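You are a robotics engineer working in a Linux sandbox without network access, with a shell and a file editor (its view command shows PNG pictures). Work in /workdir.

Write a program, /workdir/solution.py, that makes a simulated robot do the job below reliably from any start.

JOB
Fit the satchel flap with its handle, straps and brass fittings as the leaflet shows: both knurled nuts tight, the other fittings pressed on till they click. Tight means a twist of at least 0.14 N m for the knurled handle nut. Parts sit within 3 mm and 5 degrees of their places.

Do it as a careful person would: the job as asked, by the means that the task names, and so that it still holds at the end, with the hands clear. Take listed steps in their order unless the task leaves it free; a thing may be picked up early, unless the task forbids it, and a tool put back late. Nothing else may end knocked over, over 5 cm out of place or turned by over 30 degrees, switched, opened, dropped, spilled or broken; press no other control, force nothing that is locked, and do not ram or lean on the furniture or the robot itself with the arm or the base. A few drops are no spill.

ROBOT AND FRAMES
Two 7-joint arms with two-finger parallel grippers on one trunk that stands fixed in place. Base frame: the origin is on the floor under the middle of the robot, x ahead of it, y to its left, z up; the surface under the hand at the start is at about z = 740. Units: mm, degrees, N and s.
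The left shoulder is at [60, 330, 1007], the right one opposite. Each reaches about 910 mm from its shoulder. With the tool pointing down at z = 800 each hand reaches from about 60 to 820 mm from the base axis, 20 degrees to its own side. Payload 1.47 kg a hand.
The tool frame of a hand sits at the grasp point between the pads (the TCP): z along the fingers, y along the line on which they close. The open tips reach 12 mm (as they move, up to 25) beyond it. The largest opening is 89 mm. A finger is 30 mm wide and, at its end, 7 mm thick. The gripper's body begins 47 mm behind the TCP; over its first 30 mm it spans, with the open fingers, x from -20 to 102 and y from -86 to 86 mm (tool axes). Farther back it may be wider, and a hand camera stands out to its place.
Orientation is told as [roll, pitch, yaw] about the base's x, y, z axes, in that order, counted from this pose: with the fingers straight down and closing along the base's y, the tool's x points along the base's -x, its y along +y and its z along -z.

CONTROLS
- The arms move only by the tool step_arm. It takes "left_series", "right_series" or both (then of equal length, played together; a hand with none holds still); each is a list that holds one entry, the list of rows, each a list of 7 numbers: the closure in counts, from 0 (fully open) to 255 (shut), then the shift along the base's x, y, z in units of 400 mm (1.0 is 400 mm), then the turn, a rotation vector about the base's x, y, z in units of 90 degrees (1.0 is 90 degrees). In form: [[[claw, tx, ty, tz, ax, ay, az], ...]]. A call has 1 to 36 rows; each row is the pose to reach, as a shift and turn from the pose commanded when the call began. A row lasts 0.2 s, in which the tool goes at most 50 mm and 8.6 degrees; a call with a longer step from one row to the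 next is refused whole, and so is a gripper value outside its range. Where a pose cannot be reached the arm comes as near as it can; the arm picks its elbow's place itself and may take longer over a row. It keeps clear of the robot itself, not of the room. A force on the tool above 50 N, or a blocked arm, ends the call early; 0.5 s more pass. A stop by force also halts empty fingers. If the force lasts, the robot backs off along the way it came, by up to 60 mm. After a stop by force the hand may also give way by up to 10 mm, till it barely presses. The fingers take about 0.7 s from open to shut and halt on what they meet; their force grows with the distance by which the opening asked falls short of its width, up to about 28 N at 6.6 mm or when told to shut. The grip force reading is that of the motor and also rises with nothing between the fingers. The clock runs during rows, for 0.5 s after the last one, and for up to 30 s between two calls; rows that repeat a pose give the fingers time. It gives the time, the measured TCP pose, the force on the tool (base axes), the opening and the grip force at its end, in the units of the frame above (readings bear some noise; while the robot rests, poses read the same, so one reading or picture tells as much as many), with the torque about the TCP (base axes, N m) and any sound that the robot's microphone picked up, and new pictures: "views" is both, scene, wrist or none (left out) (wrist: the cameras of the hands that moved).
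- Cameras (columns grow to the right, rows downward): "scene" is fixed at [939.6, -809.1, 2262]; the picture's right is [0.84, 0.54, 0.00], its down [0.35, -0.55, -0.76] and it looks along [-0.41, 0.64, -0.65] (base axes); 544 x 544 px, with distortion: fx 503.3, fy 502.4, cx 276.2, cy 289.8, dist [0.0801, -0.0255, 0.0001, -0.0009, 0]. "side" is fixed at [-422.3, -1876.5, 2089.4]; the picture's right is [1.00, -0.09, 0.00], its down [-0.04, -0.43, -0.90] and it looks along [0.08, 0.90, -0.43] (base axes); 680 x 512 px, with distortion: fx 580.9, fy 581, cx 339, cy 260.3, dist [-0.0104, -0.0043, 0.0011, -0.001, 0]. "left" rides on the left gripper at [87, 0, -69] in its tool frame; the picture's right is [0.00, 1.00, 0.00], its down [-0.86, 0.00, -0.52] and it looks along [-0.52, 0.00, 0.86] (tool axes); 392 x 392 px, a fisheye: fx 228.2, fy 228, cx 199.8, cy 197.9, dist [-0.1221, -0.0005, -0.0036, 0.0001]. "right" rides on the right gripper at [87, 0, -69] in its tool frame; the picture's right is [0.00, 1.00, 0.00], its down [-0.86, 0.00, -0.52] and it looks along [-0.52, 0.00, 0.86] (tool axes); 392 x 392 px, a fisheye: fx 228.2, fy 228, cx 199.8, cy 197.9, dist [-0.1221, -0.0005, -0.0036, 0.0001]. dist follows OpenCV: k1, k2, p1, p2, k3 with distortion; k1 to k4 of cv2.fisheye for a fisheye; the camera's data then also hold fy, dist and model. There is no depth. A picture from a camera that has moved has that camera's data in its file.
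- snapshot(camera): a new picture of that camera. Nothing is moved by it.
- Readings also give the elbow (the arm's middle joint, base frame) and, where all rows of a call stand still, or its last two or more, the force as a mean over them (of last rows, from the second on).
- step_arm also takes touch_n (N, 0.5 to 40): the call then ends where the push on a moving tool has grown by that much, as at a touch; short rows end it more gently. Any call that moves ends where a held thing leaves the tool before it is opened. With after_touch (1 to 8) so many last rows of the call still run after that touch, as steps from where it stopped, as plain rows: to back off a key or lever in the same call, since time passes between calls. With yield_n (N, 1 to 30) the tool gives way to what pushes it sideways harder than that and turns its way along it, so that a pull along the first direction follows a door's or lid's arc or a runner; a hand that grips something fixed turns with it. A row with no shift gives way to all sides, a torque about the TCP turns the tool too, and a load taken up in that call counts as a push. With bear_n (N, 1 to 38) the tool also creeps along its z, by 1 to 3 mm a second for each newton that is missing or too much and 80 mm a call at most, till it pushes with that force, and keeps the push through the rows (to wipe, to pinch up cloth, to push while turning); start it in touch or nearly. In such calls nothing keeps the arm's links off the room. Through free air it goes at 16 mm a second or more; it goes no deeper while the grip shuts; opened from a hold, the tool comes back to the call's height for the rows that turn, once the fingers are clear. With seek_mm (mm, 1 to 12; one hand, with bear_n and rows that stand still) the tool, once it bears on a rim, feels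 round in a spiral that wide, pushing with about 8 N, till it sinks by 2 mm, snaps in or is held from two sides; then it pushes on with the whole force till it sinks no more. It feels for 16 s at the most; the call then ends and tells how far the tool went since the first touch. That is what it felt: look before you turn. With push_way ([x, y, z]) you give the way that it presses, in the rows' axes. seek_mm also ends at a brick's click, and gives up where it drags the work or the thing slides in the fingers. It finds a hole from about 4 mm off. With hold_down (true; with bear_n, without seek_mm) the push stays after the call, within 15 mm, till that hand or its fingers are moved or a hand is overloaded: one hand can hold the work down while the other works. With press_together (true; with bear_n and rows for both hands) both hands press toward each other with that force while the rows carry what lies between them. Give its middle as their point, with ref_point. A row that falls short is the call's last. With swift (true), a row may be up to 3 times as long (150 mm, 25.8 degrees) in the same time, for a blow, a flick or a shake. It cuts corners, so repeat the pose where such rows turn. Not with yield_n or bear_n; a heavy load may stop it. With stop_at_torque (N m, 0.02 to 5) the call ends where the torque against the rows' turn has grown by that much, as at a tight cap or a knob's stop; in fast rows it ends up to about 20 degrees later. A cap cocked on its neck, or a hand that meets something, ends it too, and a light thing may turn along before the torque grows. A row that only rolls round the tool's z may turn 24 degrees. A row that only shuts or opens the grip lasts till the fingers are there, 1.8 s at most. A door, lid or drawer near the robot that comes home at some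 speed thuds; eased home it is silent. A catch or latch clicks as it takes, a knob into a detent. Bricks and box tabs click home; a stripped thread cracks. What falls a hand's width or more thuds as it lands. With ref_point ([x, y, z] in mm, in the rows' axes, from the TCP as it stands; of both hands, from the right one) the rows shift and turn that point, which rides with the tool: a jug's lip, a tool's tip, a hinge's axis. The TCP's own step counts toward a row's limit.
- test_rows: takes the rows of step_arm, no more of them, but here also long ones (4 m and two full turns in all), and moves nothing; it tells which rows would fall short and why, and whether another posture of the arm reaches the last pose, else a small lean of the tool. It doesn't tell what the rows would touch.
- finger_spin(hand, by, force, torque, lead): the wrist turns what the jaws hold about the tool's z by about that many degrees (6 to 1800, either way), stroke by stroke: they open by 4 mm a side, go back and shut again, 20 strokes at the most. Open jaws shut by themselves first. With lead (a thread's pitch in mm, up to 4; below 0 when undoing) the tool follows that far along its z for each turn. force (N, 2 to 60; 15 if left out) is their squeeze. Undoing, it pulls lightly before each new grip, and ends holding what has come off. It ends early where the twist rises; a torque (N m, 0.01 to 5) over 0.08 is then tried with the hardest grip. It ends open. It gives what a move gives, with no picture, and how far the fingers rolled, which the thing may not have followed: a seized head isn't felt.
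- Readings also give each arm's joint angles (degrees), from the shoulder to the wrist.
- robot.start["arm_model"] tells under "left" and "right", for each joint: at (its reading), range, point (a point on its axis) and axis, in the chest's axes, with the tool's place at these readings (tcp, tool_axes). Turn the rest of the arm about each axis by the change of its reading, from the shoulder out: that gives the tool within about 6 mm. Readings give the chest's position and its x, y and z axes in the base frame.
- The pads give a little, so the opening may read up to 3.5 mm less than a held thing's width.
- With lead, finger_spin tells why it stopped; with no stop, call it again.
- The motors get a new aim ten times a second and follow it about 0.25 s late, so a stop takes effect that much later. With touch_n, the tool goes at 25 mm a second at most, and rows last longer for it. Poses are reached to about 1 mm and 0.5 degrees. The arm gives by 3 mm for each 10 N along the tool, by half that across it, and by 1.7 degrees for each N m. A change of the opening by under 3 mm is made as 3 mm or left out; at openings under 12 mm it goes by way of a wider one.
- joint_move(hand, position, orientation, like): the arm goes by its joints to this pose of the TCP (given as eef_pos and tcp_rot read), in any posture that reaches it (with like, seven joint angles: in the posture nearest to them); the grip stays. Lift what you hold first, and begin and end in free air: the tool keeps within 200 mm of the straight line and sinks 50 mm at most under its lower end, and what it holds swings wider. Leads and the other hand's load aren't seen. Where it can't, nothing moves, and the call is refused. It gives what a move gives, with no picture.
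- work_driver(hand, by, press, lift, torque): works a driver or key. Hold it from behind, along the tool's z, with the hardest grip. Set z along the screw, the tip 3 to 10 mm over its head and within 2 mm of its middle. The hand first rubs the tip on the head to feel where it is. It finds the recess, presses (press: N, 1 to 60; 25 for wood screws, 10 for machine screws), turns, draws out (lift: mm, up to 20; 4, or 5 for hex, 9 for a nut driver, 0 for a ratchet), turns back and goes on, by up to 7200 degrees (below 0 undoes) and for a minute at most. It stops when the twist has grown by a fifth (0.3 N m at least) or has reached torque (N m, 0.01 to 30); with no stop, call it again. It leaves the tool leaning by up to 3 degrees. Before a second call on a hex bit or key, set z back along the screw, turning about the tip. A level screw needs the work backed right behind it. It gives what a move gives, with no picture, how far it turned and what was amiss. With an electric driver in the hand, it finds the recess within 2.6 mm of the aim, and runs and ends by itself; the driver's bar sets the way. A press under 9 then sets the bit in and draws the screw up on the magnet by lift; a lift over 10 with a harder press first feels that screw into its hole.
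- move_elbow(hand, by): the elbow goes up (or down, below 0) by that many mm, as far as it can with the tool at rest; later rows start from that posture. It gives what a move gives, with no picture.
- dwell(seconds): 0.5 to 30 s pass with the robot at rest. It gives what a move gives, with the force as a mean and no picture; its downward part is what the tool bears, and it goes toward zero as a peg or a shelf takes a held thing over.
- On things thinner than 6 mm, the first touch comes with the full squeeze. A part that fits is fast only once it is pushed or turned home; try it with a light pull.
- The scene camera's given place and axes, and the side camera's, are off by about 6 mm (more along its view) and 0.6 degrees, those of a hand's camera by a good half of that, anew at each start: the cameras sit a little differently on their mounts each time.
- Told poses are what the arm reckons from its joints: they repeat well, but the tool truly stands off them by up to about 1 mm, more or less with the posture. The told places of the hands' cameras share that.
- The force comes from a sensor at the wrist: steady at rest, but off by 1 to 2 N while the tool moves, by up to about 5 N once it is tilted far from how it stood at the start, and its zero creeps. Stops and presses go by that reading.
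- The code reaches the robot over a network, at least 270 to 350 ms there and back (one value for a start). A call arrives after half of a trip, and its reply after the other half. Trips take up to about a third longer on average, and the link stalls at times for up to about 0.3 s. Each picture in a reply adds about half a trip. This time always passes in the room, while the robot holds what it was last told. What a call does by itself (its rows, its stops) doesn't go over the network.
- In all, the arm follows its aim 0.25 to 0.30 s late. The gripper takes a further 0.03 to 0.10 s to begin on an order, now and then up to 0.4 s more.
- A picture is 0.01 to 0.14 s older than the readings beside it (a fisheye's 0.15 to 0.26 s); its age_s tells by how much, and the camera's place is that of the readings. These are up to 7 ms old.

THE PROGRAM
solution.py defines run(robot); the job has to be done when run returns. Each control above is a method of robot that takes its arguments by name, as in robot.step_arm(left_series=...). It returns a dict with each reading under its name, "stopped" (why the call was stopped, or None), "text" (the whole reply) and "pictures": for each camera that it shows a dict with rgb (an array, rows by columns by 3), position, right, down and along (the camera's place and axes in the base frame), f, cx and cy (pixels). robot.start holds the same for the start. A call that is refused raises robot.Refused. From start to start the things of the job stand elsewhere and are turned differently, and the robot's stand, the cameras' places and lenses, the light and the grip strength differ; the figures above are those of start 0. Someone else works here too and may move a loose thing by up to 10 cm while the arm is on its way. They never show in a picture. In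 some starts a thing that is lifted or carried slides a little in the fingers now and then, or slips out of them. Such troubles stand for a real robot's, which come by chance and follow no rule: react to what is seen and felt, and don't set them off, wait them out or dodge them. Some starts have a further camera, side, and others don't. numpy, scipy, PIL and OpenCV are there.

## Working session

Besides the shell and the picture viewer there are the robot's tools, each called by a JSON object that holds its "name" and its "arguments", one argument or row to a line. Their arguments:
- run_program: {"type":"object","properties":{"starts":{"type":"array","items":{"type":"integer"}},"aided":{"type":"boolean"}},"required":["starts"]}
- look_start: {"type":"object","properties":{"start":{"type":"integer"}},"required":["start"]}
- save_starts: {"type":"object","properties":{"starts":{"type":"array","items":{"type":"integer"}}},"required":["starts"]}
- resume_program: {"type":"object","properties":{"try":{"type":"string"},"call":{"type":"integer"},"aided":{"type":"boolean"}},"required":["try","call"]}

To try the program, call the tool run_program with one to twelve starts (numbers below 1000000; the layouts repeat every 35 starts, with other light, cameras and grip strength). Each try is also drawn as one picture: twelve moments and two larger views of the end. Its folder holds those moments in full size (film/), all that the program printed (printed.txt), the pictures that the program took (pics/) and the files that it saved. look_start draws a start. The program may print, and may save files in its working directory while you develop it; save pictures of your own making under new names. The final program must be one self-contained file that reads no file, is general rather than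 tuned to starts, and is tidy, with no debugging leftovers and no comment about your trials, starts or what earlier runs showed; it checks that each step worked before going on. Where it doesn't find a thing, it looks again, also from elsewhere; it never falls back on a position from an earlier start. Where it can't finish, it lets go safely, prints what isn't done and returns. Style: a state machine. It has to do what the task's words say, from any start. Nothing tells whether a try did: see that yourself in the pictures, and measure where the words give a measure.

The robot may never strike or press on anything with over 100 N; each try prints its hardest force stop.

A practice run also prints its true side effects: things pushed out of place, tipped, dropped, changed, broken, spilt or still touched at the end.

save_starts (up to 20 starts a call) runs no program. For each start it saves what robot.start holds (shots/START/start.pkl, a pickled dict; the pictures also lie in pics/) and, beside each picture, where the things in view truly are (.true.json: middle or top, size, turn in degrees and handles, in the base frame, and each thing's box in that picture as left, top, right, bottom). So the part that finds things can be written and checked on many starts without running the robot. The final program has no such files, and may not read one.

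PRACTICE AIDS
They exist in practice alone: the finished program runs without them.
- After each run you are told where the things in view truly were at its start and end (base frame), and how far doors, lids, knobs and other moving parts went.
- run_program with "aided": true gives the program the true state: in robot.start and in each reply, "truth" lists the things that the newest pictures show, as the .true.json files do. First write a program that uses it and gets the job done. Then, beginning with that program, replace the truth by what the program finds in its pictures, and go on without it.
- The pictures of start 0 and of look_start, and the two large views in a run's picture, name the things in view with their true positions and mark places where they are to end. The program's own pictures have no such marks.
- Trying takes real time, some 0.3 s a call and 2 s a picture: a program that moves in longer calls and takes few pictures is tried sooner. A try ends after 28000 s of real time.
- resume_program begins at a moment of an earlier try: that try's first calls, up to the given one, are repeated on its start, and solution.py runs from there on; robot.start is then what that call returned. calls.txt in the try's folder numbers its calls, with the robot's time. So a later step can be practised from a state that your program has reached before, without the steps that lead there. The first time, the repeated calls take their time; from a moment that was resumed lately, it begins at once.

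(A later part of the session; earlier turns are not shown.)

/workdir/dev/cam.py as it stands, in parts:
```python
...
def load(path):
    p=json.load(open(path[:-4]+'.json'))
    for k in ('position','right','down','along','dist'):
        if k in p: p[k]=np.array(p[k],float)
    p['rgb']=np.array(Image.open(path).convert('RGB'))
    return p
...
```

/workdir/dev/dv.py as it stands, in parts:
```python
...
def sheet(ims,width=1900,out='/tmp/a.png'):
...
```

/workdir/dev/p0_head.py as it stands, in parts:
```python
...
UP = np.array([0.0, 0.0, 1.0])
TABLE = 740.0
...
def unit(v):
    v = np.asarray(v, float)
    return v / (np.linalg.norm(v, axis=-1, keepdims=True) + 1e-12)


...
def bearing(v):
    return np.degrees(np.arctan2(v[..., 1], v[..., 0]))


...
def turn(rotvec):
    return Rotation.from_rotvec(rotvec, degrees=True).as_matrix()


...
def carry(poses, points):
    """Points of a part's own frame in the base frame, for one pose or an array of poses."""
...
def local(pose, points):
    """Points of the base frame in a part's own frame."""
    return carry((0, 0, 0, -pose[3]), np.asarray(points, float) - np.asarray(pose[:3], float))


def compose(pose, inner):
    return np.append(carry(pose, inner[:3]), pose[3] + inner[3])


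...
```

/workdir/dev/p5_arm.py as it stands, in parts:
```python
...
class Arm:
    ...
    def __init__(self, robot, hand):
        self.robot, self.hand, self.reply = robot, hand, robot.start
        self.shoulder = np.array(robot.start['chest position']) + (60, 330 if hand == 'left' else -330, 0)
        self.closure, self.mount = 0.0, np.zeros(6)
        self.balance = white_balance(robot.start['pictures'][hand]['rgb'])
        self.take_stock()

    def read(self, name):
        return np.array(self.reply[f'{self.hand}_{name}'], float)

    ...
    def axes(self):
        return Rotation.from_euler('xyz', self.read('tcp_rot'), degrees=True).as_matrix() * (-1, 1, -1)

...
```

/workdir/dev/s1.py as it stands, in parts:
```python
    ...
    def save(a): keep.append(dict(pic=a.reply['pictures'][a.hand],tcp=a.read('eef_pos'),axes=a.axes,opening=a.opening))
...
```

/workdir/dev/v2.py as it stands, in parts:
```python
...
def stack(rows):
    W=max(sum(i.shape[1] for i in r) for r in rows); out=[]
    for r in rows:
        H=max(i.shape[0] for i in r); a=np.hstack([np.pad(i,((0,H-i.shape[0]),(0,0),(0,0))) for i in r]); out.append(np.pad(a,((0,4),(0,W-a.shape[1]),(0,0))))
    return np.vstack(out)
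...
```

{"name": "run_program", "arguments": {
  "starts": [0,7,9,11]
}}

```text
start 0: the program ran to its end; ended at 29 s after 10 calls; force stops 0; side effects: none; picture: runs/016_start0/film.png
truly, at the start (base frame, mm): satchel flap middle [705.0, 327.0, 753.0], turned -92.0 degrees; handle bar middle [668.0, 582.0, 756.0], turned -27.0 degrees; pointed strap middle [696.0, 635.0, 756.0], turned -117.0 degrees; pointed strap middle [724.0, 688.0, 756.0], turned -117.0 degrees; ring tab middle [772.0, 74.0, 758.0], turned 15.0 degrees; ring tab middle [787.0, 16.0, 758.0], turned 15.0 degrees; rolled handle middle [469.0, 365.0, 765.0], turned 77.0 degrees; knurled handle nut middle [681.0, 18.0, 748.0], turned -6.0 degrees; strap keeper middle [522.0, 156.0, 744.0], turned -16.0 degrees; knurled handle nut middle [576.0, 113.0, 748.0], turned -29.0 degrees; strap keeper middle [552.0, -18.0, 744.0], turned 101.0 degrees; rivet cap middle [592.0, -144.0, 745.0], turned -18.0 degrees; rivet cap middle [514.0, 235.0, 745.0], turned -162.0 degrees; rivet cap middle [558.0, -171.0, 745.0], turned 103.0 degrees; rivet cap middle [500.0, 90.0, 745.0], turned 18.0 degrees; oval turn lock middle [608.0, 52.0, 749.0], turned 110.0 degrees
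truly, at the end (base frame, mm): satchel flap middle [705.0, 327.0, 753.0], turned -92.0 degrees; handle bar middle [668.0, 582.0, 756.0], turned -27.0 degrees; pointed strap middle [696.0, 635.0, 756.0], turned -117.0 degrees; pointed strap middle [724.0, 688.0, 756.0], turned -117.0 degrees; ring tab middle [772.0, 74.0, 758.0], turned 15.0 degrees; ring tab middle [787.0, 16.0, 758.0], turned 15.0 degrees; rolled handle middle [469.0, 365.0, 765.0], turned 77.0 degrees; knurled handle nut middle [681.0, 18.0, 748.0], turned -6.0 degrees; strap keeper middle [522.0, 156.0, 744.0], turned -16.0 degrees; knurled handle nut middle [576.0, 113.0, 748.0], turned -29.0 degrees; strap keeper middle [552.0, -18.0, 744.0], turned 101.0 degrees; rivet cap middle [592.0, -144.0, 745.0], turned -18.0 degrees; rivet cap middle [558.0, -171.0, 745.0], turned 103.0 degrees; rivet cap middle [720.0, -36.0, 745.0], turned 104.0 degrees; rivet cap middle [686.0, 115.0, 745.0], turned 90.0 degrees; oval turn lock middle [608.0, 52.0, 749.0], turned 110.0 degrees
[ 396.  571. 1040.   36.   15.] [-18. -25. -15. 133.  -9.  57.   7.]
[3.84e+02 3.38e+02 1.04e+03 1.00e+00 1.50e+01] [ -0. -44.  -1. 146.  -1.  63.   1.]
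[ 395.  107. 1040.  -34.   15.] [ 19. -28.  13. 135.   8.  57.  -6.]
[ 411. -147. 1040.  -54.   15.] [28. 12. 28. 97. -7. 58.  5.]
[ 684. -156. 1040.  -38.   30.] [ 31.  50.  17.  44. -16.  58.   5.]
[ 702.   85. 1040.  -21.   30.] [ 9. 20. 14. 91. -8. 39.  5.]
[6.99e+02 3.39e+02 1.04e+03 1.00e+00 3.00e+01] [ -5.  11.   5. 104.  -2.  36.   1.]
[ 702.  594. 1040.   22.   30.] [-18.  22.  -5.  88.   3.  40.  -2.]

start 7: the program ran to its end; ended at 30 s after 10 calls; force stops 0; side effects: none; picture: runs/016_start7/film.png
truly, at the start (base frame, mm): satchel flap middle [590.0, 276.0, 753.0], turned 90.0 degrees; handle bar middle [547.0, 470.0, 756.0], turned 0.0 degrees; pointed strap middle [548.0, 530.0, 756.0], turned -90.0 degrees; pointed strap middle [547.0, 590.0, 756.0], turned -90.0 degrees; ring tab middle [828.0, 106.0, 758.0], turned 2.0 degrees; ring tab middle [831.0, 46.0, 758.0], turned 2.0 degrees; rolled handle middle [447.0, 262.0, 765.0], turned -88.0 degrees; knurled handle nut middle [725.0, 140.0, 748.0], turned 22.0 degrees; strap keeper middle [651.0, 41.0, 744.0], turned 170.0 degrees; knurled handle nut middle [681.0, -128.0, 748.0], turned 143.0 degrees; strap keeper middle [857.0, -36.0, 744.0], turned 44.0 degrees; rivet cap middle [435.0, 85.0, 745.0], turned -37.0 degrees; rivet cap middle [620.0, -240.0, 745.0], turned 69.0 degrees; rivet cap middle [397.0, 221.0, 745.0], turned 178.0 degrees; rivet cap middle [423.0, -122.0, 745.0], turned -12.0 degrees; oval turn lock middle [455.0, -52.0, 749.0], turned -96.0 degrees
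truly, at the end (base frame, mm): satchel flap middle [590.0, 276.0, 753.0], turned 90.0 degrees; handle bar middle [547.0, 470.0, 756.0], turned 0.0 degrees; pointed strap middle [548.0, 530.0, 756.0], turned -90.0 degrees; pointed strap middle [547.0, 590.0, 756.0], turned -90.0 degrees; ring tab middle [828.0, 106.0, 758.0], turned 2.0 degrees; ring tab middle [831.0, 46.0, 758.0], turned 2.0 degrees; rolled handle middle [447.0, 262.0, 765.0], turned -88.0 degrees; knurled handle nut middle [725.0, 140.0, 748.0], turned 22.0 degrees; strap keeper middle [651.0, 41.0, 744.0], turned 170.0 degrees; knurled handle nut middle [681.0, -128.0, 748.0], turned 143.0 degrees; strap keeper middle [857.0, -36.0, 744.0], turned 44.0 degrees; rivet cap middle [642.0, 87.0, 745.0], turned 5.0 degrees; rivet cap middle [704.0, 60.0, 745.0], turned -16.0 degrees; rivet cap middle [620.0, -240.0, 745.0], turned 69.0 degrees; oval turn lock middle [455.0, -52.0, 749.0], turned -96.0 degrees; name card frame middle [676.0, -53.0, 744.0], turned -93.0 degrees
[ 396.  571. 1040.   36.   15.] [-18. -25. -15. 133.  -8.  57.   6.]
[3.84e+02 3.38e+02 1.04e+03 1.00e+00 1.50e+01] [ -1. -44.  -0. 146.  -1.  63.   0.]
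[ 395.  107. 1040.  -34.   15.] [ 18. -27.  13. 135.   8.  57.  -7.]
[ 411. -147. 1040.  -54.   15.] [28. 12. 28. 96. -7. 58.  5.]
[ 684. -156. 1040.  -38.   30.] [ 31.  50.  17.  44. -16.  57.   5.]
[ 702.   85. 1040.  -21.   30.] [ 9. 21. 14. 90. -8. 40.  5.]
[6.99e+02 3.39e+02 1.04e+03 1.00e+00 3.00e+01] [ -6.  11.   5. 103.  -2.  36.   1.]
[ 702.  594. 1040.   22.   30.] [-18.  22.  -5.  88.   3.  40.  -2.]

start 9: the program ran to its end; ended at 30 s after 10 calls; force stops 0; side effects: none; picture: runs/016_start9/film.png
truly, at the start (base frame, mm): satchel flap middle [414.0, 229.0, 753.0], turned -84.0 degrees; handle bar middle [480.0, 449.0, 756.0], turned 0.0 degrees; pointed strap middle [481.0, 509.0, 756.0], turned -90.0 degrees; pointed strap middle [481.0, 569.0, 756.0], turned -90.0 degrees; ring tab middle [399.0, -28.0, 758.0], turned 21.0 degrees; ring tab middle [421.0, -84.0, 758.0], turned 21.0 degrees; rolled handle middle [228.0, 272.0, 765.0], turned 74.0 degrees; knurled handle nut middle [263.0, 49.0, 748.0], turned 23.0 degrees; strap keeper middle [299.0, -109.0, 744.0], turned 169.0 degrees; knurled handle nut middle [436.0, 38.0, 748.0], turned 5.0 degrees; strap keeper middle [267.0, 101.0, 744.0], turned -90.0 degrees; rivet cap middle [481.0, -242.0, 745.0], turned -29.0 degrees; rivet cap middle [357.0, -143.0, 745.0], turned 56.0 degrees; rivet cap middle [230.0, -134.0, 745.0], turned -147.0 degrees; rivet cap middle [215.0, 42.0, 745.0], turned -91.0 degrees; rivet cap middle [400.0, -233.0, 745.0], turned 137.0 degrees
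truly, at the end (base frame, mm): satchel flap middle [414.0, 229.0, 753.0], turned -84.0 degrees; handle bar middle [480.0, 449.0, 756.0], turned 0.0 degrees; pointed strap middle [481.0, 509.0, 756.0], turned -90.0 degrees; pointed strap middle [481.0, 569.0, 756.0], turned -90.0 degrees; ring tab middle [399.0, -28.0, 758.0], turned 21.0 degrees; ring tab middle [421.0, -84.0, 758.0], turned 21.0 degrees; rolled handle middle [228.0, 272.0, 765.0], turned 74.0 degrees; knurled handle nut middle [263.0, 49.0, 748.0], turned 23.0 degrees; strap keeper middle [299.0, -109.0, 744.0], turned 169.0 degrees; knurled handle nut middle [436.0, 38.0, 748.0], turned 5.0 degrees; strap keeper middle [267.0, 101.0, 744.0], turned -90.0 degrees; rivet cap middle [481.0, -242.0, 745.0], turned -29.0 degrees; oval turn lock middle [470.0, -146.0, 749.0], turned 2.0 degrees; name card frame middle [310.0, -227.0, 744.0], turned 92.0 degrees; thumb nut middle [300.0, -615.0, 747.0], turned -90.0 degrees; thumb nut middle [300.0, -675.0, 747.0], turned -90.0 degrees
[ 396.  571. 1040.   36.   15.] [-19. -25. -14. 133.  -8.  57.   7.]
[3.84e+02 3.38e+02 1.04e+03 1.00e+00 1.50e+01] [  0. -44.  -1. 146.  -1.  63.   1.]
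[ 395.  107. 1040.  -34.   15.] [ 19. -27.  13. 135.   8.  57.  -6.]
[ 411. -147. 1040.  -54.   15.] [29. 12. 28. 97. -7. 58.  4.]
[ 684. -156. 1040.  -38.   30.] [ 31.  50.  17.  44. -15.  57.   5.]
[ 702.   85. 1040.  -21.   30.] [ 9. 21. 14. 90. -7. 40.  4.]
[6.99e+02 3.39e+02 1.04e+03 1.00e+00 3.00e+01] [ -5.  10.   4. 104.  -1.  35.   0.]
[ 702.  594. 1040.   22.   30.] [-18.  22.  -5.  88.   3.  40.  -2.]

start 11: the program ran to its end; ended at 31 s after 10 calls; force stops 0; side effects: none; picture: runs/016_start11/film.png
truly, at the start (base frame, mm): satchel flap middle [713.0, 347.0, 753.0], turned -91.0 degrees; handle bar middle [718.0, 584.0, 756.0], turned 15.0 degrees; pointed strap middle [703.0, 643.0, 756.0], turned -75.0 degrees; pointed strap middle [687.0, 701.0, 756.0], turned -75.0 degrees; ring tab middle [694.0, 118.0, 758.0], turned -35.0 degrees; ring tab middle [659.0, 69.0, 758.0], turned -35.0 degrees; rolled handle middle [550.0, 423.0, 765.0], turned -87.0 degrees; knurled handle nut middle [433.0, 388.0, 748.0], turned 128.0 degrees; strap keeper middle [831.0, 160.0, 744.0], turned -60.0 degrees; knurled handle nut middle [726.0, -93.0, 748.0], turned -67.0 degrees; strap keeper middle [633.0, -44.0, 744.0], turned 64.0 degrees; rivet cap middle [481.0, -20.0, 745.0], turned 65.0 degrees; rivet cap middle [504.0, 378.0, 745.0], turned -106.0 degrees; rivet cap middle [479.0, 316.0, 745.0], turned 123.0 degrees; rivet cap middle [473.0, 272.0, 745.0], turned 123.0 degrees; oval turn lock middle [568.0, -90.0, 749.0], turned -96.0 degrees
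truly, at the end (base frame, mm): satchel flap middle [713.0, 347.0, 753.0], turned -91.0 degrees; handle bar middle [718.0, 584.0, 756.0], turned 15.0 degrees; pointed strap middle [703.0, 643.0, 756.0], turned -75.0 degrees; pointed strap middle [687.0, 701.0, 756.0], turned -75.0 degrees; ring tab middle [694.0, 118.0, 758.0], turned -35.0 degrees; ring tab middle [659.0, 69.0, 758.0], turned -35.0 degrees; rolled handle middle [550.0, 423.0, 765.0], turned -87.0 degrees; knurled handle nut middle [433.0, 388.0, 748.0], turned 128.0 degrees; strap keeper middle [831.0, 160.0, 744.0], turned -60.0 degrees; knurled handle nut middle [726.0, -93.0, 748.0], turned -67.0 degrees; strap keeper middle [633.0, -44.0, 744.0], turned 64.0 degrees; rivet cap middle [504.0, 378.0, 745.0], turned -106.0 degrees; rivet cap middle [811.0, -73.0, 745.0], turned -43.0 degrees; rivet cap middle [653.0, -98.0, 745.0], turned -112.0 degrees; oval turn lock middle [568.0, -90.0, 749.0], turned -96.0 degrees; name card frame middle [485.0, 119.0, 744.0], turned -117.0 degrees
[ 396.  571. 1040.   36.   15.] [-18. -25. -15. 133.  -8.  57.   7.]
[3.84e+02 3.38e+02 1.04e+03 1.00e+00 1.50e+01] [ -1. -44.  -1. 146.  -0.  63.   0.]
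[ 395.  107. 1040.  -34.   15.] [ 18. -27.  13. 135.   8.  57.  -7.]
[ 411. -147. 1040.  -54.   15.] [28. 12. 28. 97. -7. 58.  4.]
[ 684. -156. 1040.  -38.   30.] [ 31.  50.  17.  43. -16.  58.   5.]
[ 702.   85. 1040.  -21.   30.] [ 9. 21. 14. 90. -8. 40.  5.]
[6.99e+02 3.39e+02 1.04e+03 1.00e+00 3.00e+01] [ -5.  11.   5. 103.  -2.  36.   1.]
[ 702.  594. 1040.   22.   30.] [-18.  22.  -5.  88.   3.  40.  -2.]
```

```bash
ls /workdir/runs/ /workdir/runs/016*
```

```text
/workdir/runs/:
002_start0
003_start0
004_start5
005_start5
006_start5
007_start5
008_start5
009_start5
010_start5
011_start5
012_start5
013_start5
014_start5
015_start5
016_start0
016_start11
016_start7
016_start9

/workdir/runs/016_start0:
calls.txt
film
film.png
pics
printed.txt
solution.py
survey.pkl

/workdir/runs/016_start11:
calls.txt
film
film.png
pics
printed.txt
solution.py
survey.pkl

/workdir/runs/016_start7:
calls.txt
film
film.png
pics
printed.txt
solution.py
survey.pkl

/workdir/runs/016_start9:
calls.txt
film
film.png
pics
printed.txt
solution.py
survey.pkl
```

```bash
cd /workdir/dev; python - <<'EOF'
exec(open('dv.py').read())
ims=[]
for s,idx in ((7,(2,4,6,7,8)),(9,(3,4,5,7,8))):
    K=pickle.load(open(f'/workdir/runs/016_start{s}/survey.pkl','rb'))
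    ims+=[K[i]['pic']['rgb'] for i in idx]
sheet(ims,width=2000)
EOF
```

```text
(no output)
```

View /tmp/a.png

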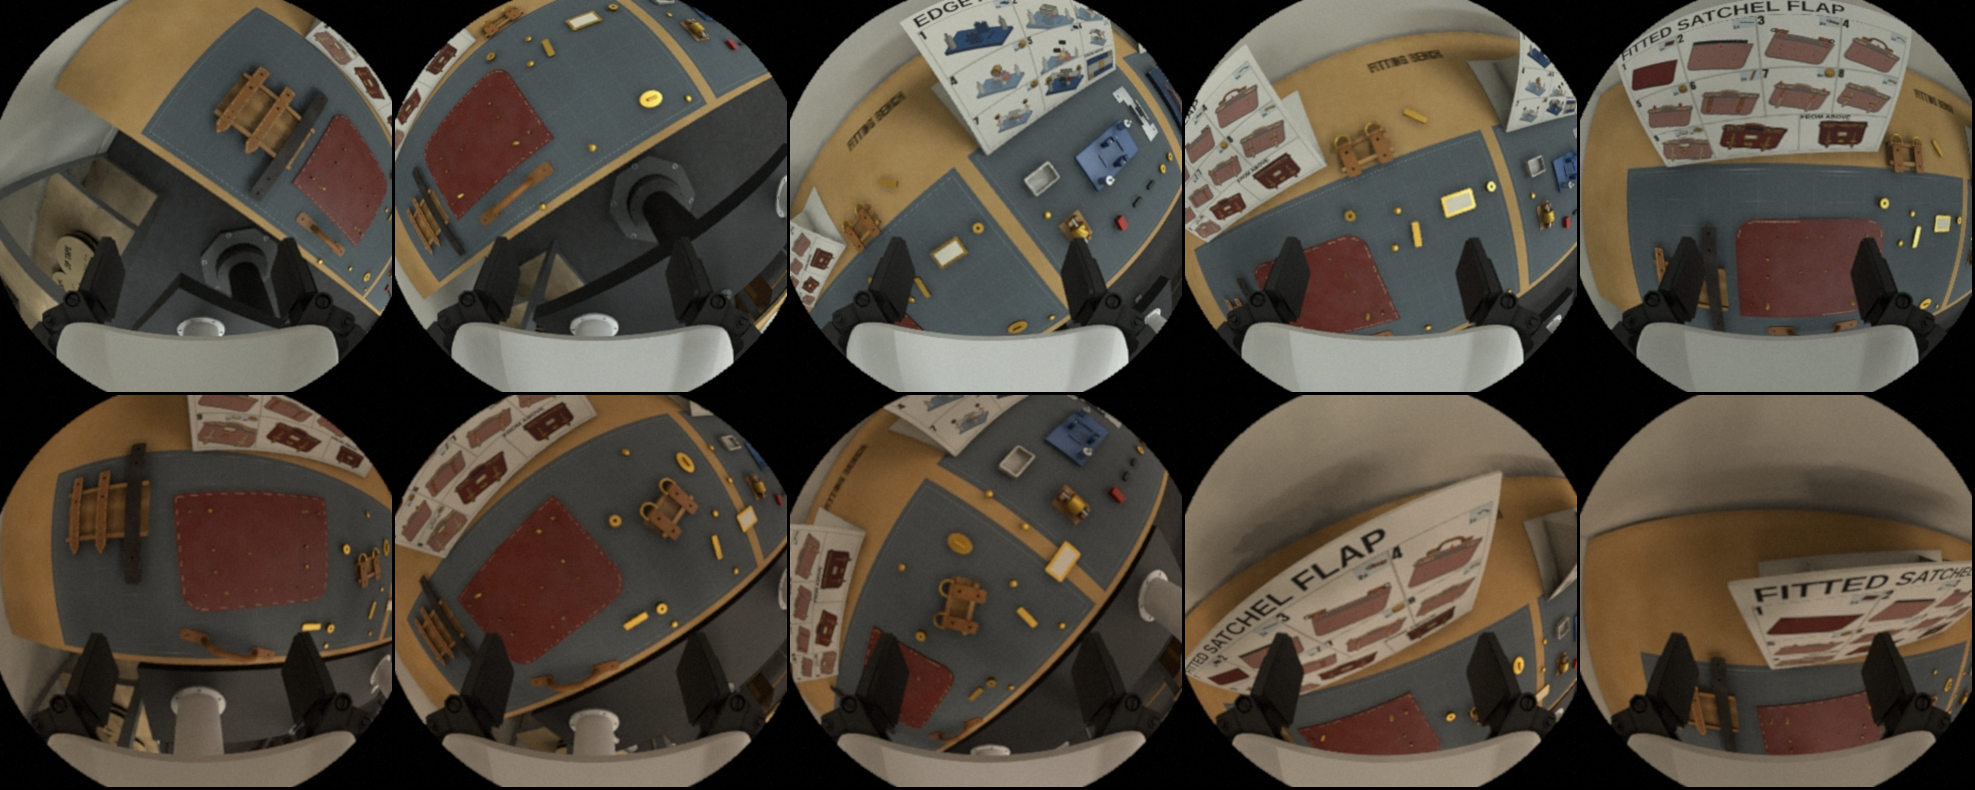

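```bash
cd /workdir/dev; cat > p1_shapes.py <<'EOF'


# ---------------------------------------------------------------- the things of the job

def oval(a, b, x=0.0, y=0.0):
    t = np.linspace(0, 2 * np.pi, 48, endpoint=False)
    return np.stack([x + a * np.cos(t), y + b * np.sin(t)], 1)


def slab(x0, x1, half, radii=0.5):
    """Outline of a rectangle with rounded corners, anticlockwise from its +x, +y corner."""
    corners = zip((x1, x0, x0, x1), (half, half, -half, -half), np.broadcast_to(radii, 4))
    points = []
    for k, (x, y, r) in enumerate(corners):
        t = np.radians(np.linspace(0, 90, 13) + 90 * k)
        centre = np.array([x - r * (1 if k in (0, 3) else -1), y - r * np.sign(y)])
        points.append(centre + r * np.stack([np.cos(t), np.sin(t)], 1))
    return np.vstack(points)


def along_outline(outline, spacing):
    """Evenly spread points of a closed outline, with their tangents."""
    ring = np.vstack([outline, outline[:1]])
    length = np.r_[0, np.cumsum(np.linalg.norm(np.diff(ring, axis=0), axis=1))]
    at = np.linspace(0, length[-1], max(12, int(length[-1] / spacing)), endpoint=False)

    def point(s):
        s = s % length[-1]
        return np.stack([np.interp(s, length, ring[:, 0]), np.interp(s, length, ring[:, 1]), 0 * s], 1)
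    return point(at), unit(point(at + 0.3) - point(at - 0.3))


def probes_across(outline, low, high, spacing, gap):
    """Pairs of points on either side of a prism's outline: on its top, beside its top, beside its foot."""
    points, tangents = along_outline(outline, spacing)
    out = np.cross(tangents, UP) * gap
    return np.stack([points - out + high * UP, points + out + high * UP, points + out + low * UP], 1)


class Shape:
    """A kind of thing. Its prisms (outline, low, high) and marks (outline, height) give the edges
    that are looked for, its bulk (outline, high) what else stands in the way, its probes where its
    colour ends. It looks the same again after a turn by period; 0 stands for round."""

    def __init__(self, name, colour, prisms, marks=(), bulk=(), probes=(), dome=None, period=360, grain=2.0,
                 hollow=0.0):
        self.name, self.colour, self.dome = name, colour, dome
        self.period, self.grain, self.hollow = period, grain, hollow
        self.bulk = [(outline, high) for outline, _, high in prisms] + list(bulk)
        self.height = max(high for _, high in self.bulk)
        self.corners = np.vstack([outline for outline, _ in self.bulk])
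        self.radius = np.linalg.norm(self.corners, axis=1).max()
        spacing = np.clip(self.radius / 25, 1, 3)
        self.rims = [(*along_outline(outline, spacing), low, high) for outline, low, high in prisms]
        self.marks = [(*along_outline(outline, 0.8), z) for outline, z in marks]
        self.probes = np.vstack([probes_across(*prism, 4 * spacing, 1.25 * grain) for prism in prisms] + list(probes))

    def edges(self, eye):
        """Points and tangents of the edges seen from eye, all in the thing's own frame."""
        points, tangents = [], []
        for p, t, low, high in self.rims:
            facing = (np.cross(t, UP) * unit(eye - p)).sum(1)
            shown = facing > -0.1 if self.dome else np.ones(len(p), bool)
            points += [p[shown] + high * UP, p[facing > 0.15] + low * UP]
            tangents += [t[shown], t[facing > 0.15]]
        for p, t, z in self.marks:
            points.append(p + z * UP)
            tangents.append(t)
        if self.dome:
            radius, base, rise = self.dome
            size = np.array([radius, radius, rise])
            sight = unit((eye - base * UP) / size)
            side = unit(np.cross(sight, UP + 1e-3))
            t = np.linspace(0.15, np.pi - 0.15, 16)[:, None]
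            back = np.cross(side, sight)
            points.append(base * UP + size * (side * np.cos(t) + back * np.sin(t)))
            tangents.append(unit(size * (back * np.cos(t) - side * np.sin(t))))
        return np.vstack(points), np.vstack(tangents)

    def covers(self, pose, points, margin=0.0):
        """Whether the points lie within the box around the thing, seen from above."""
        inner = local(pose, np.asarray(points)[..., :3])[..., :2]
        return ((inner > self.corners.min(0) - margin) & (inner < self.corners.max(0) + margin)).all(-1)


def holes(places, z):
    return [(oval(2.9, 2.9, x), z) for x in places]


def pegs(places, high):
    return [(oval(2.5, 2.5, side * x, y), high) for x, y in places for side in (-1, 1)]


def on_leaflet(across, up):
    """Points of a leaflet's leaning face, from the middle of its foot; its x leads away from the reader."""
    across, up = np.broadcast_arrays(across, up)
    return np.stack([up * np.cos(np.radians(LEAFLET_SLOPE)), across, up * np.sin(np.radians(LEAFLET_SLOPE))], -1)


def leaflet_probes():
    across, up, half = np.linspace(-195, 195, 14), np.linspace(40, 220, 8), LEAFLET_SIZE[0] / 2
    pairs = [(on_leaflet(across, 6.0), on_leaflet(across, 0.0) - (7, 0, 0))]
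    pairs += [(on_leaflet(side * (half - 5), up), on_leaflet(side * (half + 7), up)) for side in (-1, 1)]
    return [np.stack([inner, outer, outer], 1) for inner, outer in pairs]


LEAFLET_SIZE, LEAFLET_SLOPE = (420, 304), 60
LEAFLET = Shape('leaflet', 'white', [], bulk=[(slab(0, 240, 210), 265)], probes=leaflet_probes(), grain=6, hollow=20)
FLAP = Shape('satchel flap', 'red', [(slab(-145, 145, 105, (1, 1, 41, 41)), 0, 5)], grain=6,
             bulk=pegs([(86, 70)], 25) + pegs([(118, 70)], 22) + pegs([(85, 5), (85, -32)], 16)
             + pegs([(67.5, -72), (102.5, -72), (14, -72), (24, -5)], 9.5))
STITCHES = along_outline(slab(-140, 140, 100, (0.5, 0.5, 36, 36)), 4)
BAR = Shape('handle bar', 'dark', [(slab(-131, 131, 14, 6), 0, 4)], holes((-118, -86, 86, 118), 4), period=180, grain=3)
STRAP = Shape('pointed strap', 'tan', [(np.array([[78, 11], [-61, 11], [-78, 0], [-61, -11], [78, -11.0]]), 0, 4)],
              holes((27, 64), 4), grain=3)
TAB = Shape('ring tab', 'tan', [(slab(-41, 22, 12, (0.5, 4, 4, 0.5)), 0, 4)], holes((-29, 3), 4),
            bulk=[(slab(14, 41, 16), 9)], grain=3)
HANDLE = Shape('rolled handle', 'tan', [(slab(45, 100, 12, 8), 0, 4), (slab(-100, -45, 12, 8), 0, 4)],
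               holes((-86, 86), 4), bulk=[(slab(-62, 62, 8), 51)],
               probes=[probes_across(slab(-40, 40, 7), 44, 44, 12, 4)], period=180, grain=3, hollow=20)
NUT = Shape('knurled handle nut', 'brass', [(oval(9.3, 9.3), 0, 16)], holes((0,), 16), period=0, hollow=6)
CAP = Shape('rivet cap', 'brass', [(oval(7, 7), 0, 6)], bulk=[(oval(5, 5), 9.5)], dome=(7, 6, 3.5), period=0)
KEEPER = Shape('strap keeper', 'brass', [(slab(-23, 23, 6, 1.5), 0, 8.5)], period=180)
FRAME = Shape('name card frame', 'brass', [(slab(-32, 32, 19, 3), 0, 8)], [(slab(-26, 26, 13), 8)],
              probes=[probes_across(slab(-26, 26, 13)[::-1], 8, 8, 8, 3)], period=180, hollow=18)
LOCK = Shape('oval turn lock', 'brass', [(oval(22, 15), 0, 7)], bulk=[(slab(-11, 11, 3), 18)], period=180)
EOF
cat > p2_view.py <<'EOF'


# ---------------------------------------------------------------- pictures

def tip_reach(opening):
    """How far the fingertips stand beyond the TCP."""
    return np.interp(opening, (0, 14, 26, 38, 50, 70, 89), (24.6, 25.0, 24.6, 23.8, 22.2, 18.0, 11.5))


def box_points(box, spacing):
    counts = [int(np.ceil(abs(b - a) / spacing)) + 1 for a, b in box]
    return np.array(list(itertools.product(*(np.linspace(a, b, n) for (a, b), n in zip(box, counts)))))


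def finger_boxes(opening):
    """Boxes, in the tool's axes, around the fingertips, the fingers and their links."""
    tip, half = tip_reach(opening), opening / 2
    return [((-x, x), (side * max(half - inner, 0), side * (half + outer)), z) for side in (-1, 1)
            for x, inner, outer, z in ((15, 0, 7.5, (tip - 14, tip)), (15, 0, 15, (tip - 42, tip - 14)),
                                       (19, 2, 38, (-47, tip - 42)))]


def white_balance(rgb):
    """Gains that make the gripper's white body, at the foot of a hand camera's picture, grey."""
    rows, columns = rgb.shape[:2]
    white = np.median(rgb[int(0.91 * rows):int(0.97 * rows), int(0.38 * columns):int(0.64 * columns)], (0, 1))
    return white.mean() / white


def ramp(value, zero, one):
    return np.clip((value - zero) / (one - zero), 0, 1)


def sample(image, uv, mode=cv2.INTER_LINEAR):
    flat = uv.reshape(-1, 2).astype(np.float32)
    count = len(flat)
    flat = np.pad(flat, ((0, 1024 - count % 1024), (0, 0))).reshape(-1, 1024, 2)
    values = cv2.remap(image, flat, None, mode)
    return values.reshape((-1,) + image.shape[2:])[:count].reshape(uv.shape[:-1] + image.shape[2:])


class View:
    """One picture of a hand camera."""
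    ZOOM = 3

    def __init__(self, picture, arm):
        u, _, v = np.linalg.svd(np.array([picture['right'], picture['down'], picture['along']], float))
        self.told_axes, self.told_eye = u @ v, np.array(picture['position'], float)
        self.focus = np.array([picture['f'], picture['fy']], np.float32)
        self.middle = np.array([picture['cx'], picture['cy']], np.float32)
        self.dist = [float(k) for k in picture['dist']]
        self.stance = arm.stance
        self.remount(arm.mount)
        self.rgb = (picture['rgb'] * arm.balance).astype(np.float32)
        self.clear = np.zeros(self.rgb.shape[:2], np.uint8)
        cv2.circle(self.clear, tuple(int(c) for c in self.middle), int(0.87 * self.focus[0]), 1, -1)
        self.clear[int(0.82 * len(self.clear)):] = 0
        for box in finger_boxes(arm.opening):
            self.hide(arm.read('eef_pos') + box_points(box, 10) @ arm.axes.T)
        self.clear = cv2.erode(self.clear, np.ones((3, 3), np.uint8))
        self.colours, self.slopes = colour_maps(self.rgb, self.clear), {}

    def remount(self, mount):
        """Applies the camera's offset from its told place: a shift and a turn in its own axes."""
        self.eye = self.told_eye + mount[:3] @ self.told_axes
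        self.axes = turn(mount[3:]).T @ self.told_axes

    def project(self, points):
        c = (points - self.eye) @ self.axes.T
        r = np.hypot(c[..., 0], c[..., 1]) + 1e-9
        t = np.minimum(np.arctan2(r, c[..., 2]), 1.4)
        t2, k = t * t, self.dist
        scale = t * (1 + t2 * (k[0] + t2 * (k[1] + t2 * (k[2] + t2 * k[3])))) / r
        return c[..., :2] * scale[..., None] * self.focus + self.middle

    def hide(self, points):
        """Leaves out what lies behind the convex body through these points."""
        cv2.fillConvexPoly(self.clear, cv2.convexHull(self.project(points).round().astype(np.int32)), 0)

    def at(self, image, points):
        return sample(image, self.project(points))

    def sees(self, points):
        return sample(self.clear, self.project(points), cv2.INTER_NEAREST) > 0

    def merit(self, points):
        """How well the picture shows level things at these points."""
        sight = self.eye - points
        return self.sees(points) * np.maximum(unit(sight)[..., 2], 0) ** 3 / np.linalg.norm(sight, axis=-1)

    def across(self, points, tangents):
        """Pixels of points on a line, and the line's normals in the picture."""
        uv = self.project(points)
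        return uv, unit(self.project(points + 0.1 * tangents) - uv)[..., ::-1] * (1, -1)

    def edge_strength(self, uv, normals, blur):
        """How strongly the colour changes across the given directions."""
        if blur not in self.slopes:
            tone = cv2.GaussianBlur(np.log(self.rgb + 25), (0, 0), blur)
            grey = tone.mean(2, keepdims=True)
            tone = cv2.resize(grey + 1.6 * (tone - grey), None, fx=self.ZOOM, fy=self.ZOOM,
                              interpolation=cv2.INTER_LANCZOS4)
            gain = self.ZOOM * np.hypot(blur, 0.9) / 8
            self.slopes[blur] = [cv2.Sobel(tone, -1, 1 - k, k, scale=gain) for k in (0, 1)]
        at = (uv + 0.5) * self.ZOOM - 0.5
        slope = sum(sample(self.slopes[blur][k], at) * normals[..., k:k + 1] for k in (0, 1))
        return np.linalg.norm(slope, axis=-1)


def colour_maps(rgb, clear):
    """For each colour, how likely each pixel has it, and a tint that drops by about one where it ends."""
    tone = np.log(cv2.GaussianBlur(rgb, (0, 0), 0.7) + 6)
    warm, gold = tone[..., 0] - tone[..., 1], tone[..., 1] - tone[..., 2]
    light = tone.mean(2) - np.log(np.median(rgb[clear > 0].mean(1)) + 6)
    grey = ramp(np.hypot(warm, gold), 0.4, 0.25)
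    maps = {'brass': (ramp(gold - warm, 0.3, 0.5) * ramp(gold, 0.4, 0.55), (gold - 0.7 * warm) / 0.3),
            'tan': (ramp(warm, 0.26, 0.38) * ramp(gold, 0.18, 0.3), np.minimum(warm, 1.6 * gold) / 0.13),
            'red': (ramp(warm - gold, 0.15, 0.3) * ramp(warm, 0.25, 0.4), (warm - gold) / 0.3),
            'dark': (grey * ramp(light, 0.1, -0.15), -light / 0.3),
            'white': (grey * ramp(light, -0.1, 0.2), tone[..., 2] / 0.4),
            'mat': (ramp(np.hypot(warm + 0.09, gold + 0.05), 0.22, 0.14), light)}
    return {name: np.dstack(pair).astype(np.float32) for name, pair in maps.items()}
EOF
cat > p3_find.py <<'EOF'


# ---------------------------------------------------------------- finding things

def grid(low, high, spacing, z):
    """Points of a level patch; rows go with x, columns with y."""
    x, y = np.meshgrid(*(np.arange(a, b, spacing) for a, b in zip(low[:2], high[:2])), indexing='ij')
    return np.stack([x, y, np.full(x.shape, z)], -1)


def top_view(views, colour, points):
    """How likely the points have this colour, each in the picture that shows it best; nan if none does."""
    best, found = np.zeros(points.shape[:-1]), np.full(points.shape[:-1], np.nan)
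    for view in views:
        merit = view.merit(points)
        found = np.where(merit > best, view.at(view.colours[colour], points)[..., 0], found)
        best = np.maximum(best, merit)
    return found


def colour_scores(views, shape, poses):
    """For each pose, the share of the shape's outline at which its colour ends."""
    merits = np.array([view.merit(poses[:, :3]) for view in views]) + 1e-9
    total, weight, shown = np.zeros((3, len(poses)))
    for view, merit in zip(views, merits):
        for some in np.array_split(np.flatnonzero(merit >= 0.6 * merits.max(0)), 1 + len(poses) // 4000):
            inner, beside, foot = np.moveaxis(carry(poses[some], shape.probes), 2, 0)
            near = ((beside - inner) * (view.eye - inner)).sum(-1, keepdims=True) > 0
            inner, outer = view.project(inner), view.project(np.where(near, foot, beside))
            seen = sample(view.clear, inner, cv2.INTER_NEAREST) & sample(view.clear, outer, cv2.INTER_NEAREST)
            inner, outer = (sample(view.colours[shape.colour], uv) for uv in (inner, outer))
            fits = seen * inner[..., 0] * np.clip(inner[..., 1] - outer[..., 1], 0, 1)
            total[some] += merit[some] * fits.sum(1)
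            weight[some] += merit[some] * seen.sum(1)
            shown[some] = np.maximum(shown[some], seen.mean(1))
    return total / (weight + 1e-12) * ramp(shown, 0.1, 0.5)


def spot(views, shape, low, high, z, most, yaws=None):
    """Rough poses within a patch at which the shape's colour and outline show, the best first."""
    points = grid(low, high, shape.grain, z)
    likely = top_view(views, shape.colour, points + shape.probes[0, 0, 2] * UP) > 0.5
    reach = 2 * int(shape.hollow / shape.grain) + 1
    seeds = points[cv2.dilate(likely.astype(np.uint8), np.ones((reach, reach), np.uint8)) > 0]
    if yaws is None:
        yaws = np.arange(0, max(shape.period, 1), min(np.degrees(1.5 * shape.grain / shape.radius), 10))
    poses = np.hstack([np.repeat(seeds, len(yaws), 0), np.tile(yaws, len(seeds))[:, None]])
    if not len(poses):
        return []
    scores, found = colour_scores(views, shape, poses), []
    poses, scores = poses[scores > 0.3], scores[scores > 0.3]
    while len(poses) and len(found) < most:
        pose = poses[scores.argmax()]
        alike = shape.covers(pose, poses, 2.0)
        top = alike & (scores > 0.95 * scores.max()) & (np.abs(poses[:, 3] - pose[3]) < 12)
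        found.append(poses[top].mean(0))
        poses, scores = poses[~alike], scores[~alike]
    return found


def edge_scores(views, shape, poses, blur, centre):
    """For each pose near the centre one, the mean evidence for the shape's edges."""
    total, count = np.zeros(len(poses)), 0
    for view in views:
        points, tangents = shape.edges(local(centre, view.eye))
        shown = view.sees(carry(centre, points))
        points, tangents = points[shown], carry((0, 0, 0, centre[3]), tangents[shown])
        _, normals = view.across(carry(centre, points), tangents)
        strength = view.edge_strength(view.project(carry(poses, points)), normals, blur)
        total, count = total + (strength / (strength + 0.25)).sum(1), count + len(points)
    return total / max(count, 10)


def fit_edges(views, shape, pose, reach):
    """The pose within reach (x, y, z, yaw, in its own axes) at which the edges fit best, and their score."""
    pose, score = np.array(pose, float), 0.0
    reach = np.array(reach, float) * (1, 1, 1, shape.period > 0)
    step = np.array([1.0, 1.0, 1.0, np.degrees(1.0 / shape.radius)])
    for blur, shrink in ((1.2, 1.0), (0.6, 0.4), (0.6, 0.16), (0.6, 0.06)):
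        counts = np.ceil(reach / (step * shrink) - 1e-6).astype(int)
        moves = np.array(list(itertools.product(*(range(-n, n + 1) for n in counts)))) * step * shrink
        poses = np.column_stack([carry(pose, moves[:, :3]), pose[3] + moves[:, 3]])
        scores = edge_scores(views, shape, poses, blur, pose)
        pose, score = poses[scores.argmax()], scores.max()
        reach = np.minimum(reach, 1.2 * step * shrink)
    return pose, score


def best_views(views, point):
    merits = np.array([view.merit(point[:3]) for view in views])
    return [views[k] for k in np.argsort(-merits)[:2] if merits[k] >= 0.7 * merits.max()]


def judge(views, shape, pose):
    """A rough pose made exact, with a score for how well colour and edges agree with it."""
    views, options = best_views(views, pose), []
    for flip in (0, 180) if shape.period == 360 else (0,):
        middle = (shape.rims[0][0].max(0) + shape.rims[0][0].min(0)) * (flip > 0)
        start = compose(pose, np.append(middle, flip))
        fitted, edges = fit_edges(views, shape, start, (5, 3, 0, np.degrees(3 / shape.radius)))
        options.append((edges * colour_scores(views, shape, fitted[None])[0] ** 0.5, fitted))
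    return max(options, key=lambda option: option[0])
EOF
cat > dv.py <<'EOF'
import sys; sys.path.insert(0,"/workdir/dev")
import glob,json,pickle,time
import numpy as np
from PIL import Image
np.set_printoptions(suppress=True,linewidth=170,precision=2)
exec(''.join(open(f).read() for f in sorted(glob.glob('/workdir/dev/p[0-9]_*.py'))))
class FakeArm:
    def __init__(s,k,balance,mount):
        s.k=k; s.axes=k['axes']; s.opening=k['opening']; s.balance=balance; s.mount=np.array(mount,float)
        x=s.axes[:,0]; s.stance=np.r_[k['tcp'],bearing(x),np.degrees(np.arcsin(x[2]))]
    def read(s,n): return s.k['tcp']
def mk(k,balance,mount=np.zeros(6)): return View(k['pic'],FakeArm(k,balance,mount))
def survey(run):
    K=pickle.load(open(f'/workdir/runs/{run}/survey.pkl','rb')); b=white_balance(K[0]['pic']['rgb'])
    return [mk(k,b) for k in K[2:]]
def draw(v,items,zoom=4,box=None,gain=1.3,mask=True):
    im=np.clip(v.rgb*gain,0,255)
    if mask: im[v.clear==0]+=np.array([0,30,60])
    im=cv2.resize(np.clip(im,0,255).astype(np.uint8),None,fx=zoom,fy=zoom,interpolation=cv2.INTER_CUBIC)
    al=[]
    for sh,pose in items:
        P=sh.edges(local(pose,v.eye))[0] if sh.rims else sh.probes[:,:2].reshape(-1,3)
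        uv=(v.project(carry(pose,P))+.5)*zoom-.5; al.append(uv)
        for u in uv: cv2.circle(im,(int(round(u[0]*8)),int(round(u[1]*8))),6,(0,255,255),-1,cv2.LINE_AA,3)
    if isinstance(box,str):
        al=np.vstack(al); a=np.clip(al.min(0)-8*zoom,0,None).astype(int); b=(al.max(0)+8*zoom).astype(int); im=im[a[1]:b[1],a[0]:b[0]]
    elif box is not None: im=im[box[1]*zoom:box[3]*zoom,box[0]*zoom:box[2]*zoom]
    return im
def sheet(ims,width=1900,out='/tmp/a.png'):
    rows=[[]];w=0
    for i in ims:
        if i.size==0: continue
        if i.shape[1]>width: i=i[:,:width]
        if w+i.shape[1]>width: rows.append([]);w=0
        rows[-1].append(i);w+=i.shape[1]+3
    o=[]
    for r in rows:
        H=max(i.shape[0] for i in r); a=np.hstack([np.pad(i,((0,H-i.shape[0]+3),(0,3),(0,0))) for i in r]); o.append(a)
    W=max(a.shape[1] for a in o)
    Image.fromarray(np.vstack([np.pad(a,((0,0),(0,W-a.shape[1]),(0,0))) for a in o])).save(out)
EOF
cat > /tmp/t.py <<'EOF'
exec(open('/workdir/dev/dv.py').read())
ims=[]
for s in (0,7,9,11):
    V=survey(f'016_start{s}'); t=time.time()
    F=spot(V,FLAP,(200,-200),(1000,700),TABLE,3); t1=time.time()
    Ls=spot(V,LEAFLET,(350,-900),(1100,700),TABLE,4,np.arange(-20,21,2.)); t2=time.time()
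    print(s,round(t1-t,1),round(t2-t1,1),[(f.round(),colour_scores(V,FLAP,f[None]).round(2)) for f in F])
    print('   ',[(f.round(),colour_scores(V,LEAFLET,f[None]).round(2)) for f in Ls])
    ims+=[draw(V[k],[(FLAP,F[0])]+[(LEAFLET,l) for l in Ls[:2]],zoom=1,gain=1) for k in (2,4,5,6)]
sheet(ims,1600)
EOF
python /tmp/t.py
```

```text
0 6.2 3.5 [(array([710., 331., 740., 268.]), array([0.84]))]
    [(array([842., 357., 740.,  -3.]), array([1.])), (array([ 827., -381.,  740.,   -0.]), array([1.])), (array([836., 358., 740.,  -3.]), array([0.56])), (array([ 890., -654.,  740.,    0.]), array([0.66]))]
7 7.9 3.6 [(array([584., 278., 740.,  90.]), array([0.84]))]
    [(array([806., 363., 740.,   4.]), array([0.98])), (array([ 770., -429.,  740.,    0.]), array([0.96])), (array([800., 378., 740.,   0.]), array([0.68])), (array([ 832., -703.,  740.,    2.]), array([0.52]))]
9 6.3 3.3 [(array([422., 229., 740., 276.]), array([0.96]))]
    [(array([686.,  72., 740.,   8.]), array([0.76])), (array([ 604., -532.,  740.,   -2.]), array([0.5])), (array([ 590., -500.,  740.,    2.]), array([0.61])), (array([632., 132., 740.,   6.]), array([0.63]))]
11 5.9 3.5 [(array([716., 352., 740.,  88.]), array([0.8]))]
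    [(array([ 824., -381.,  740.,    0.]), array([1.])), (array([878., 267., 740.,  -1.]), array([0.97])), (array([872., 267., 740.,  -1.]), array([0.83])), (array([ 896., -654.,  740.,    2.]), array([0.65]))]
```

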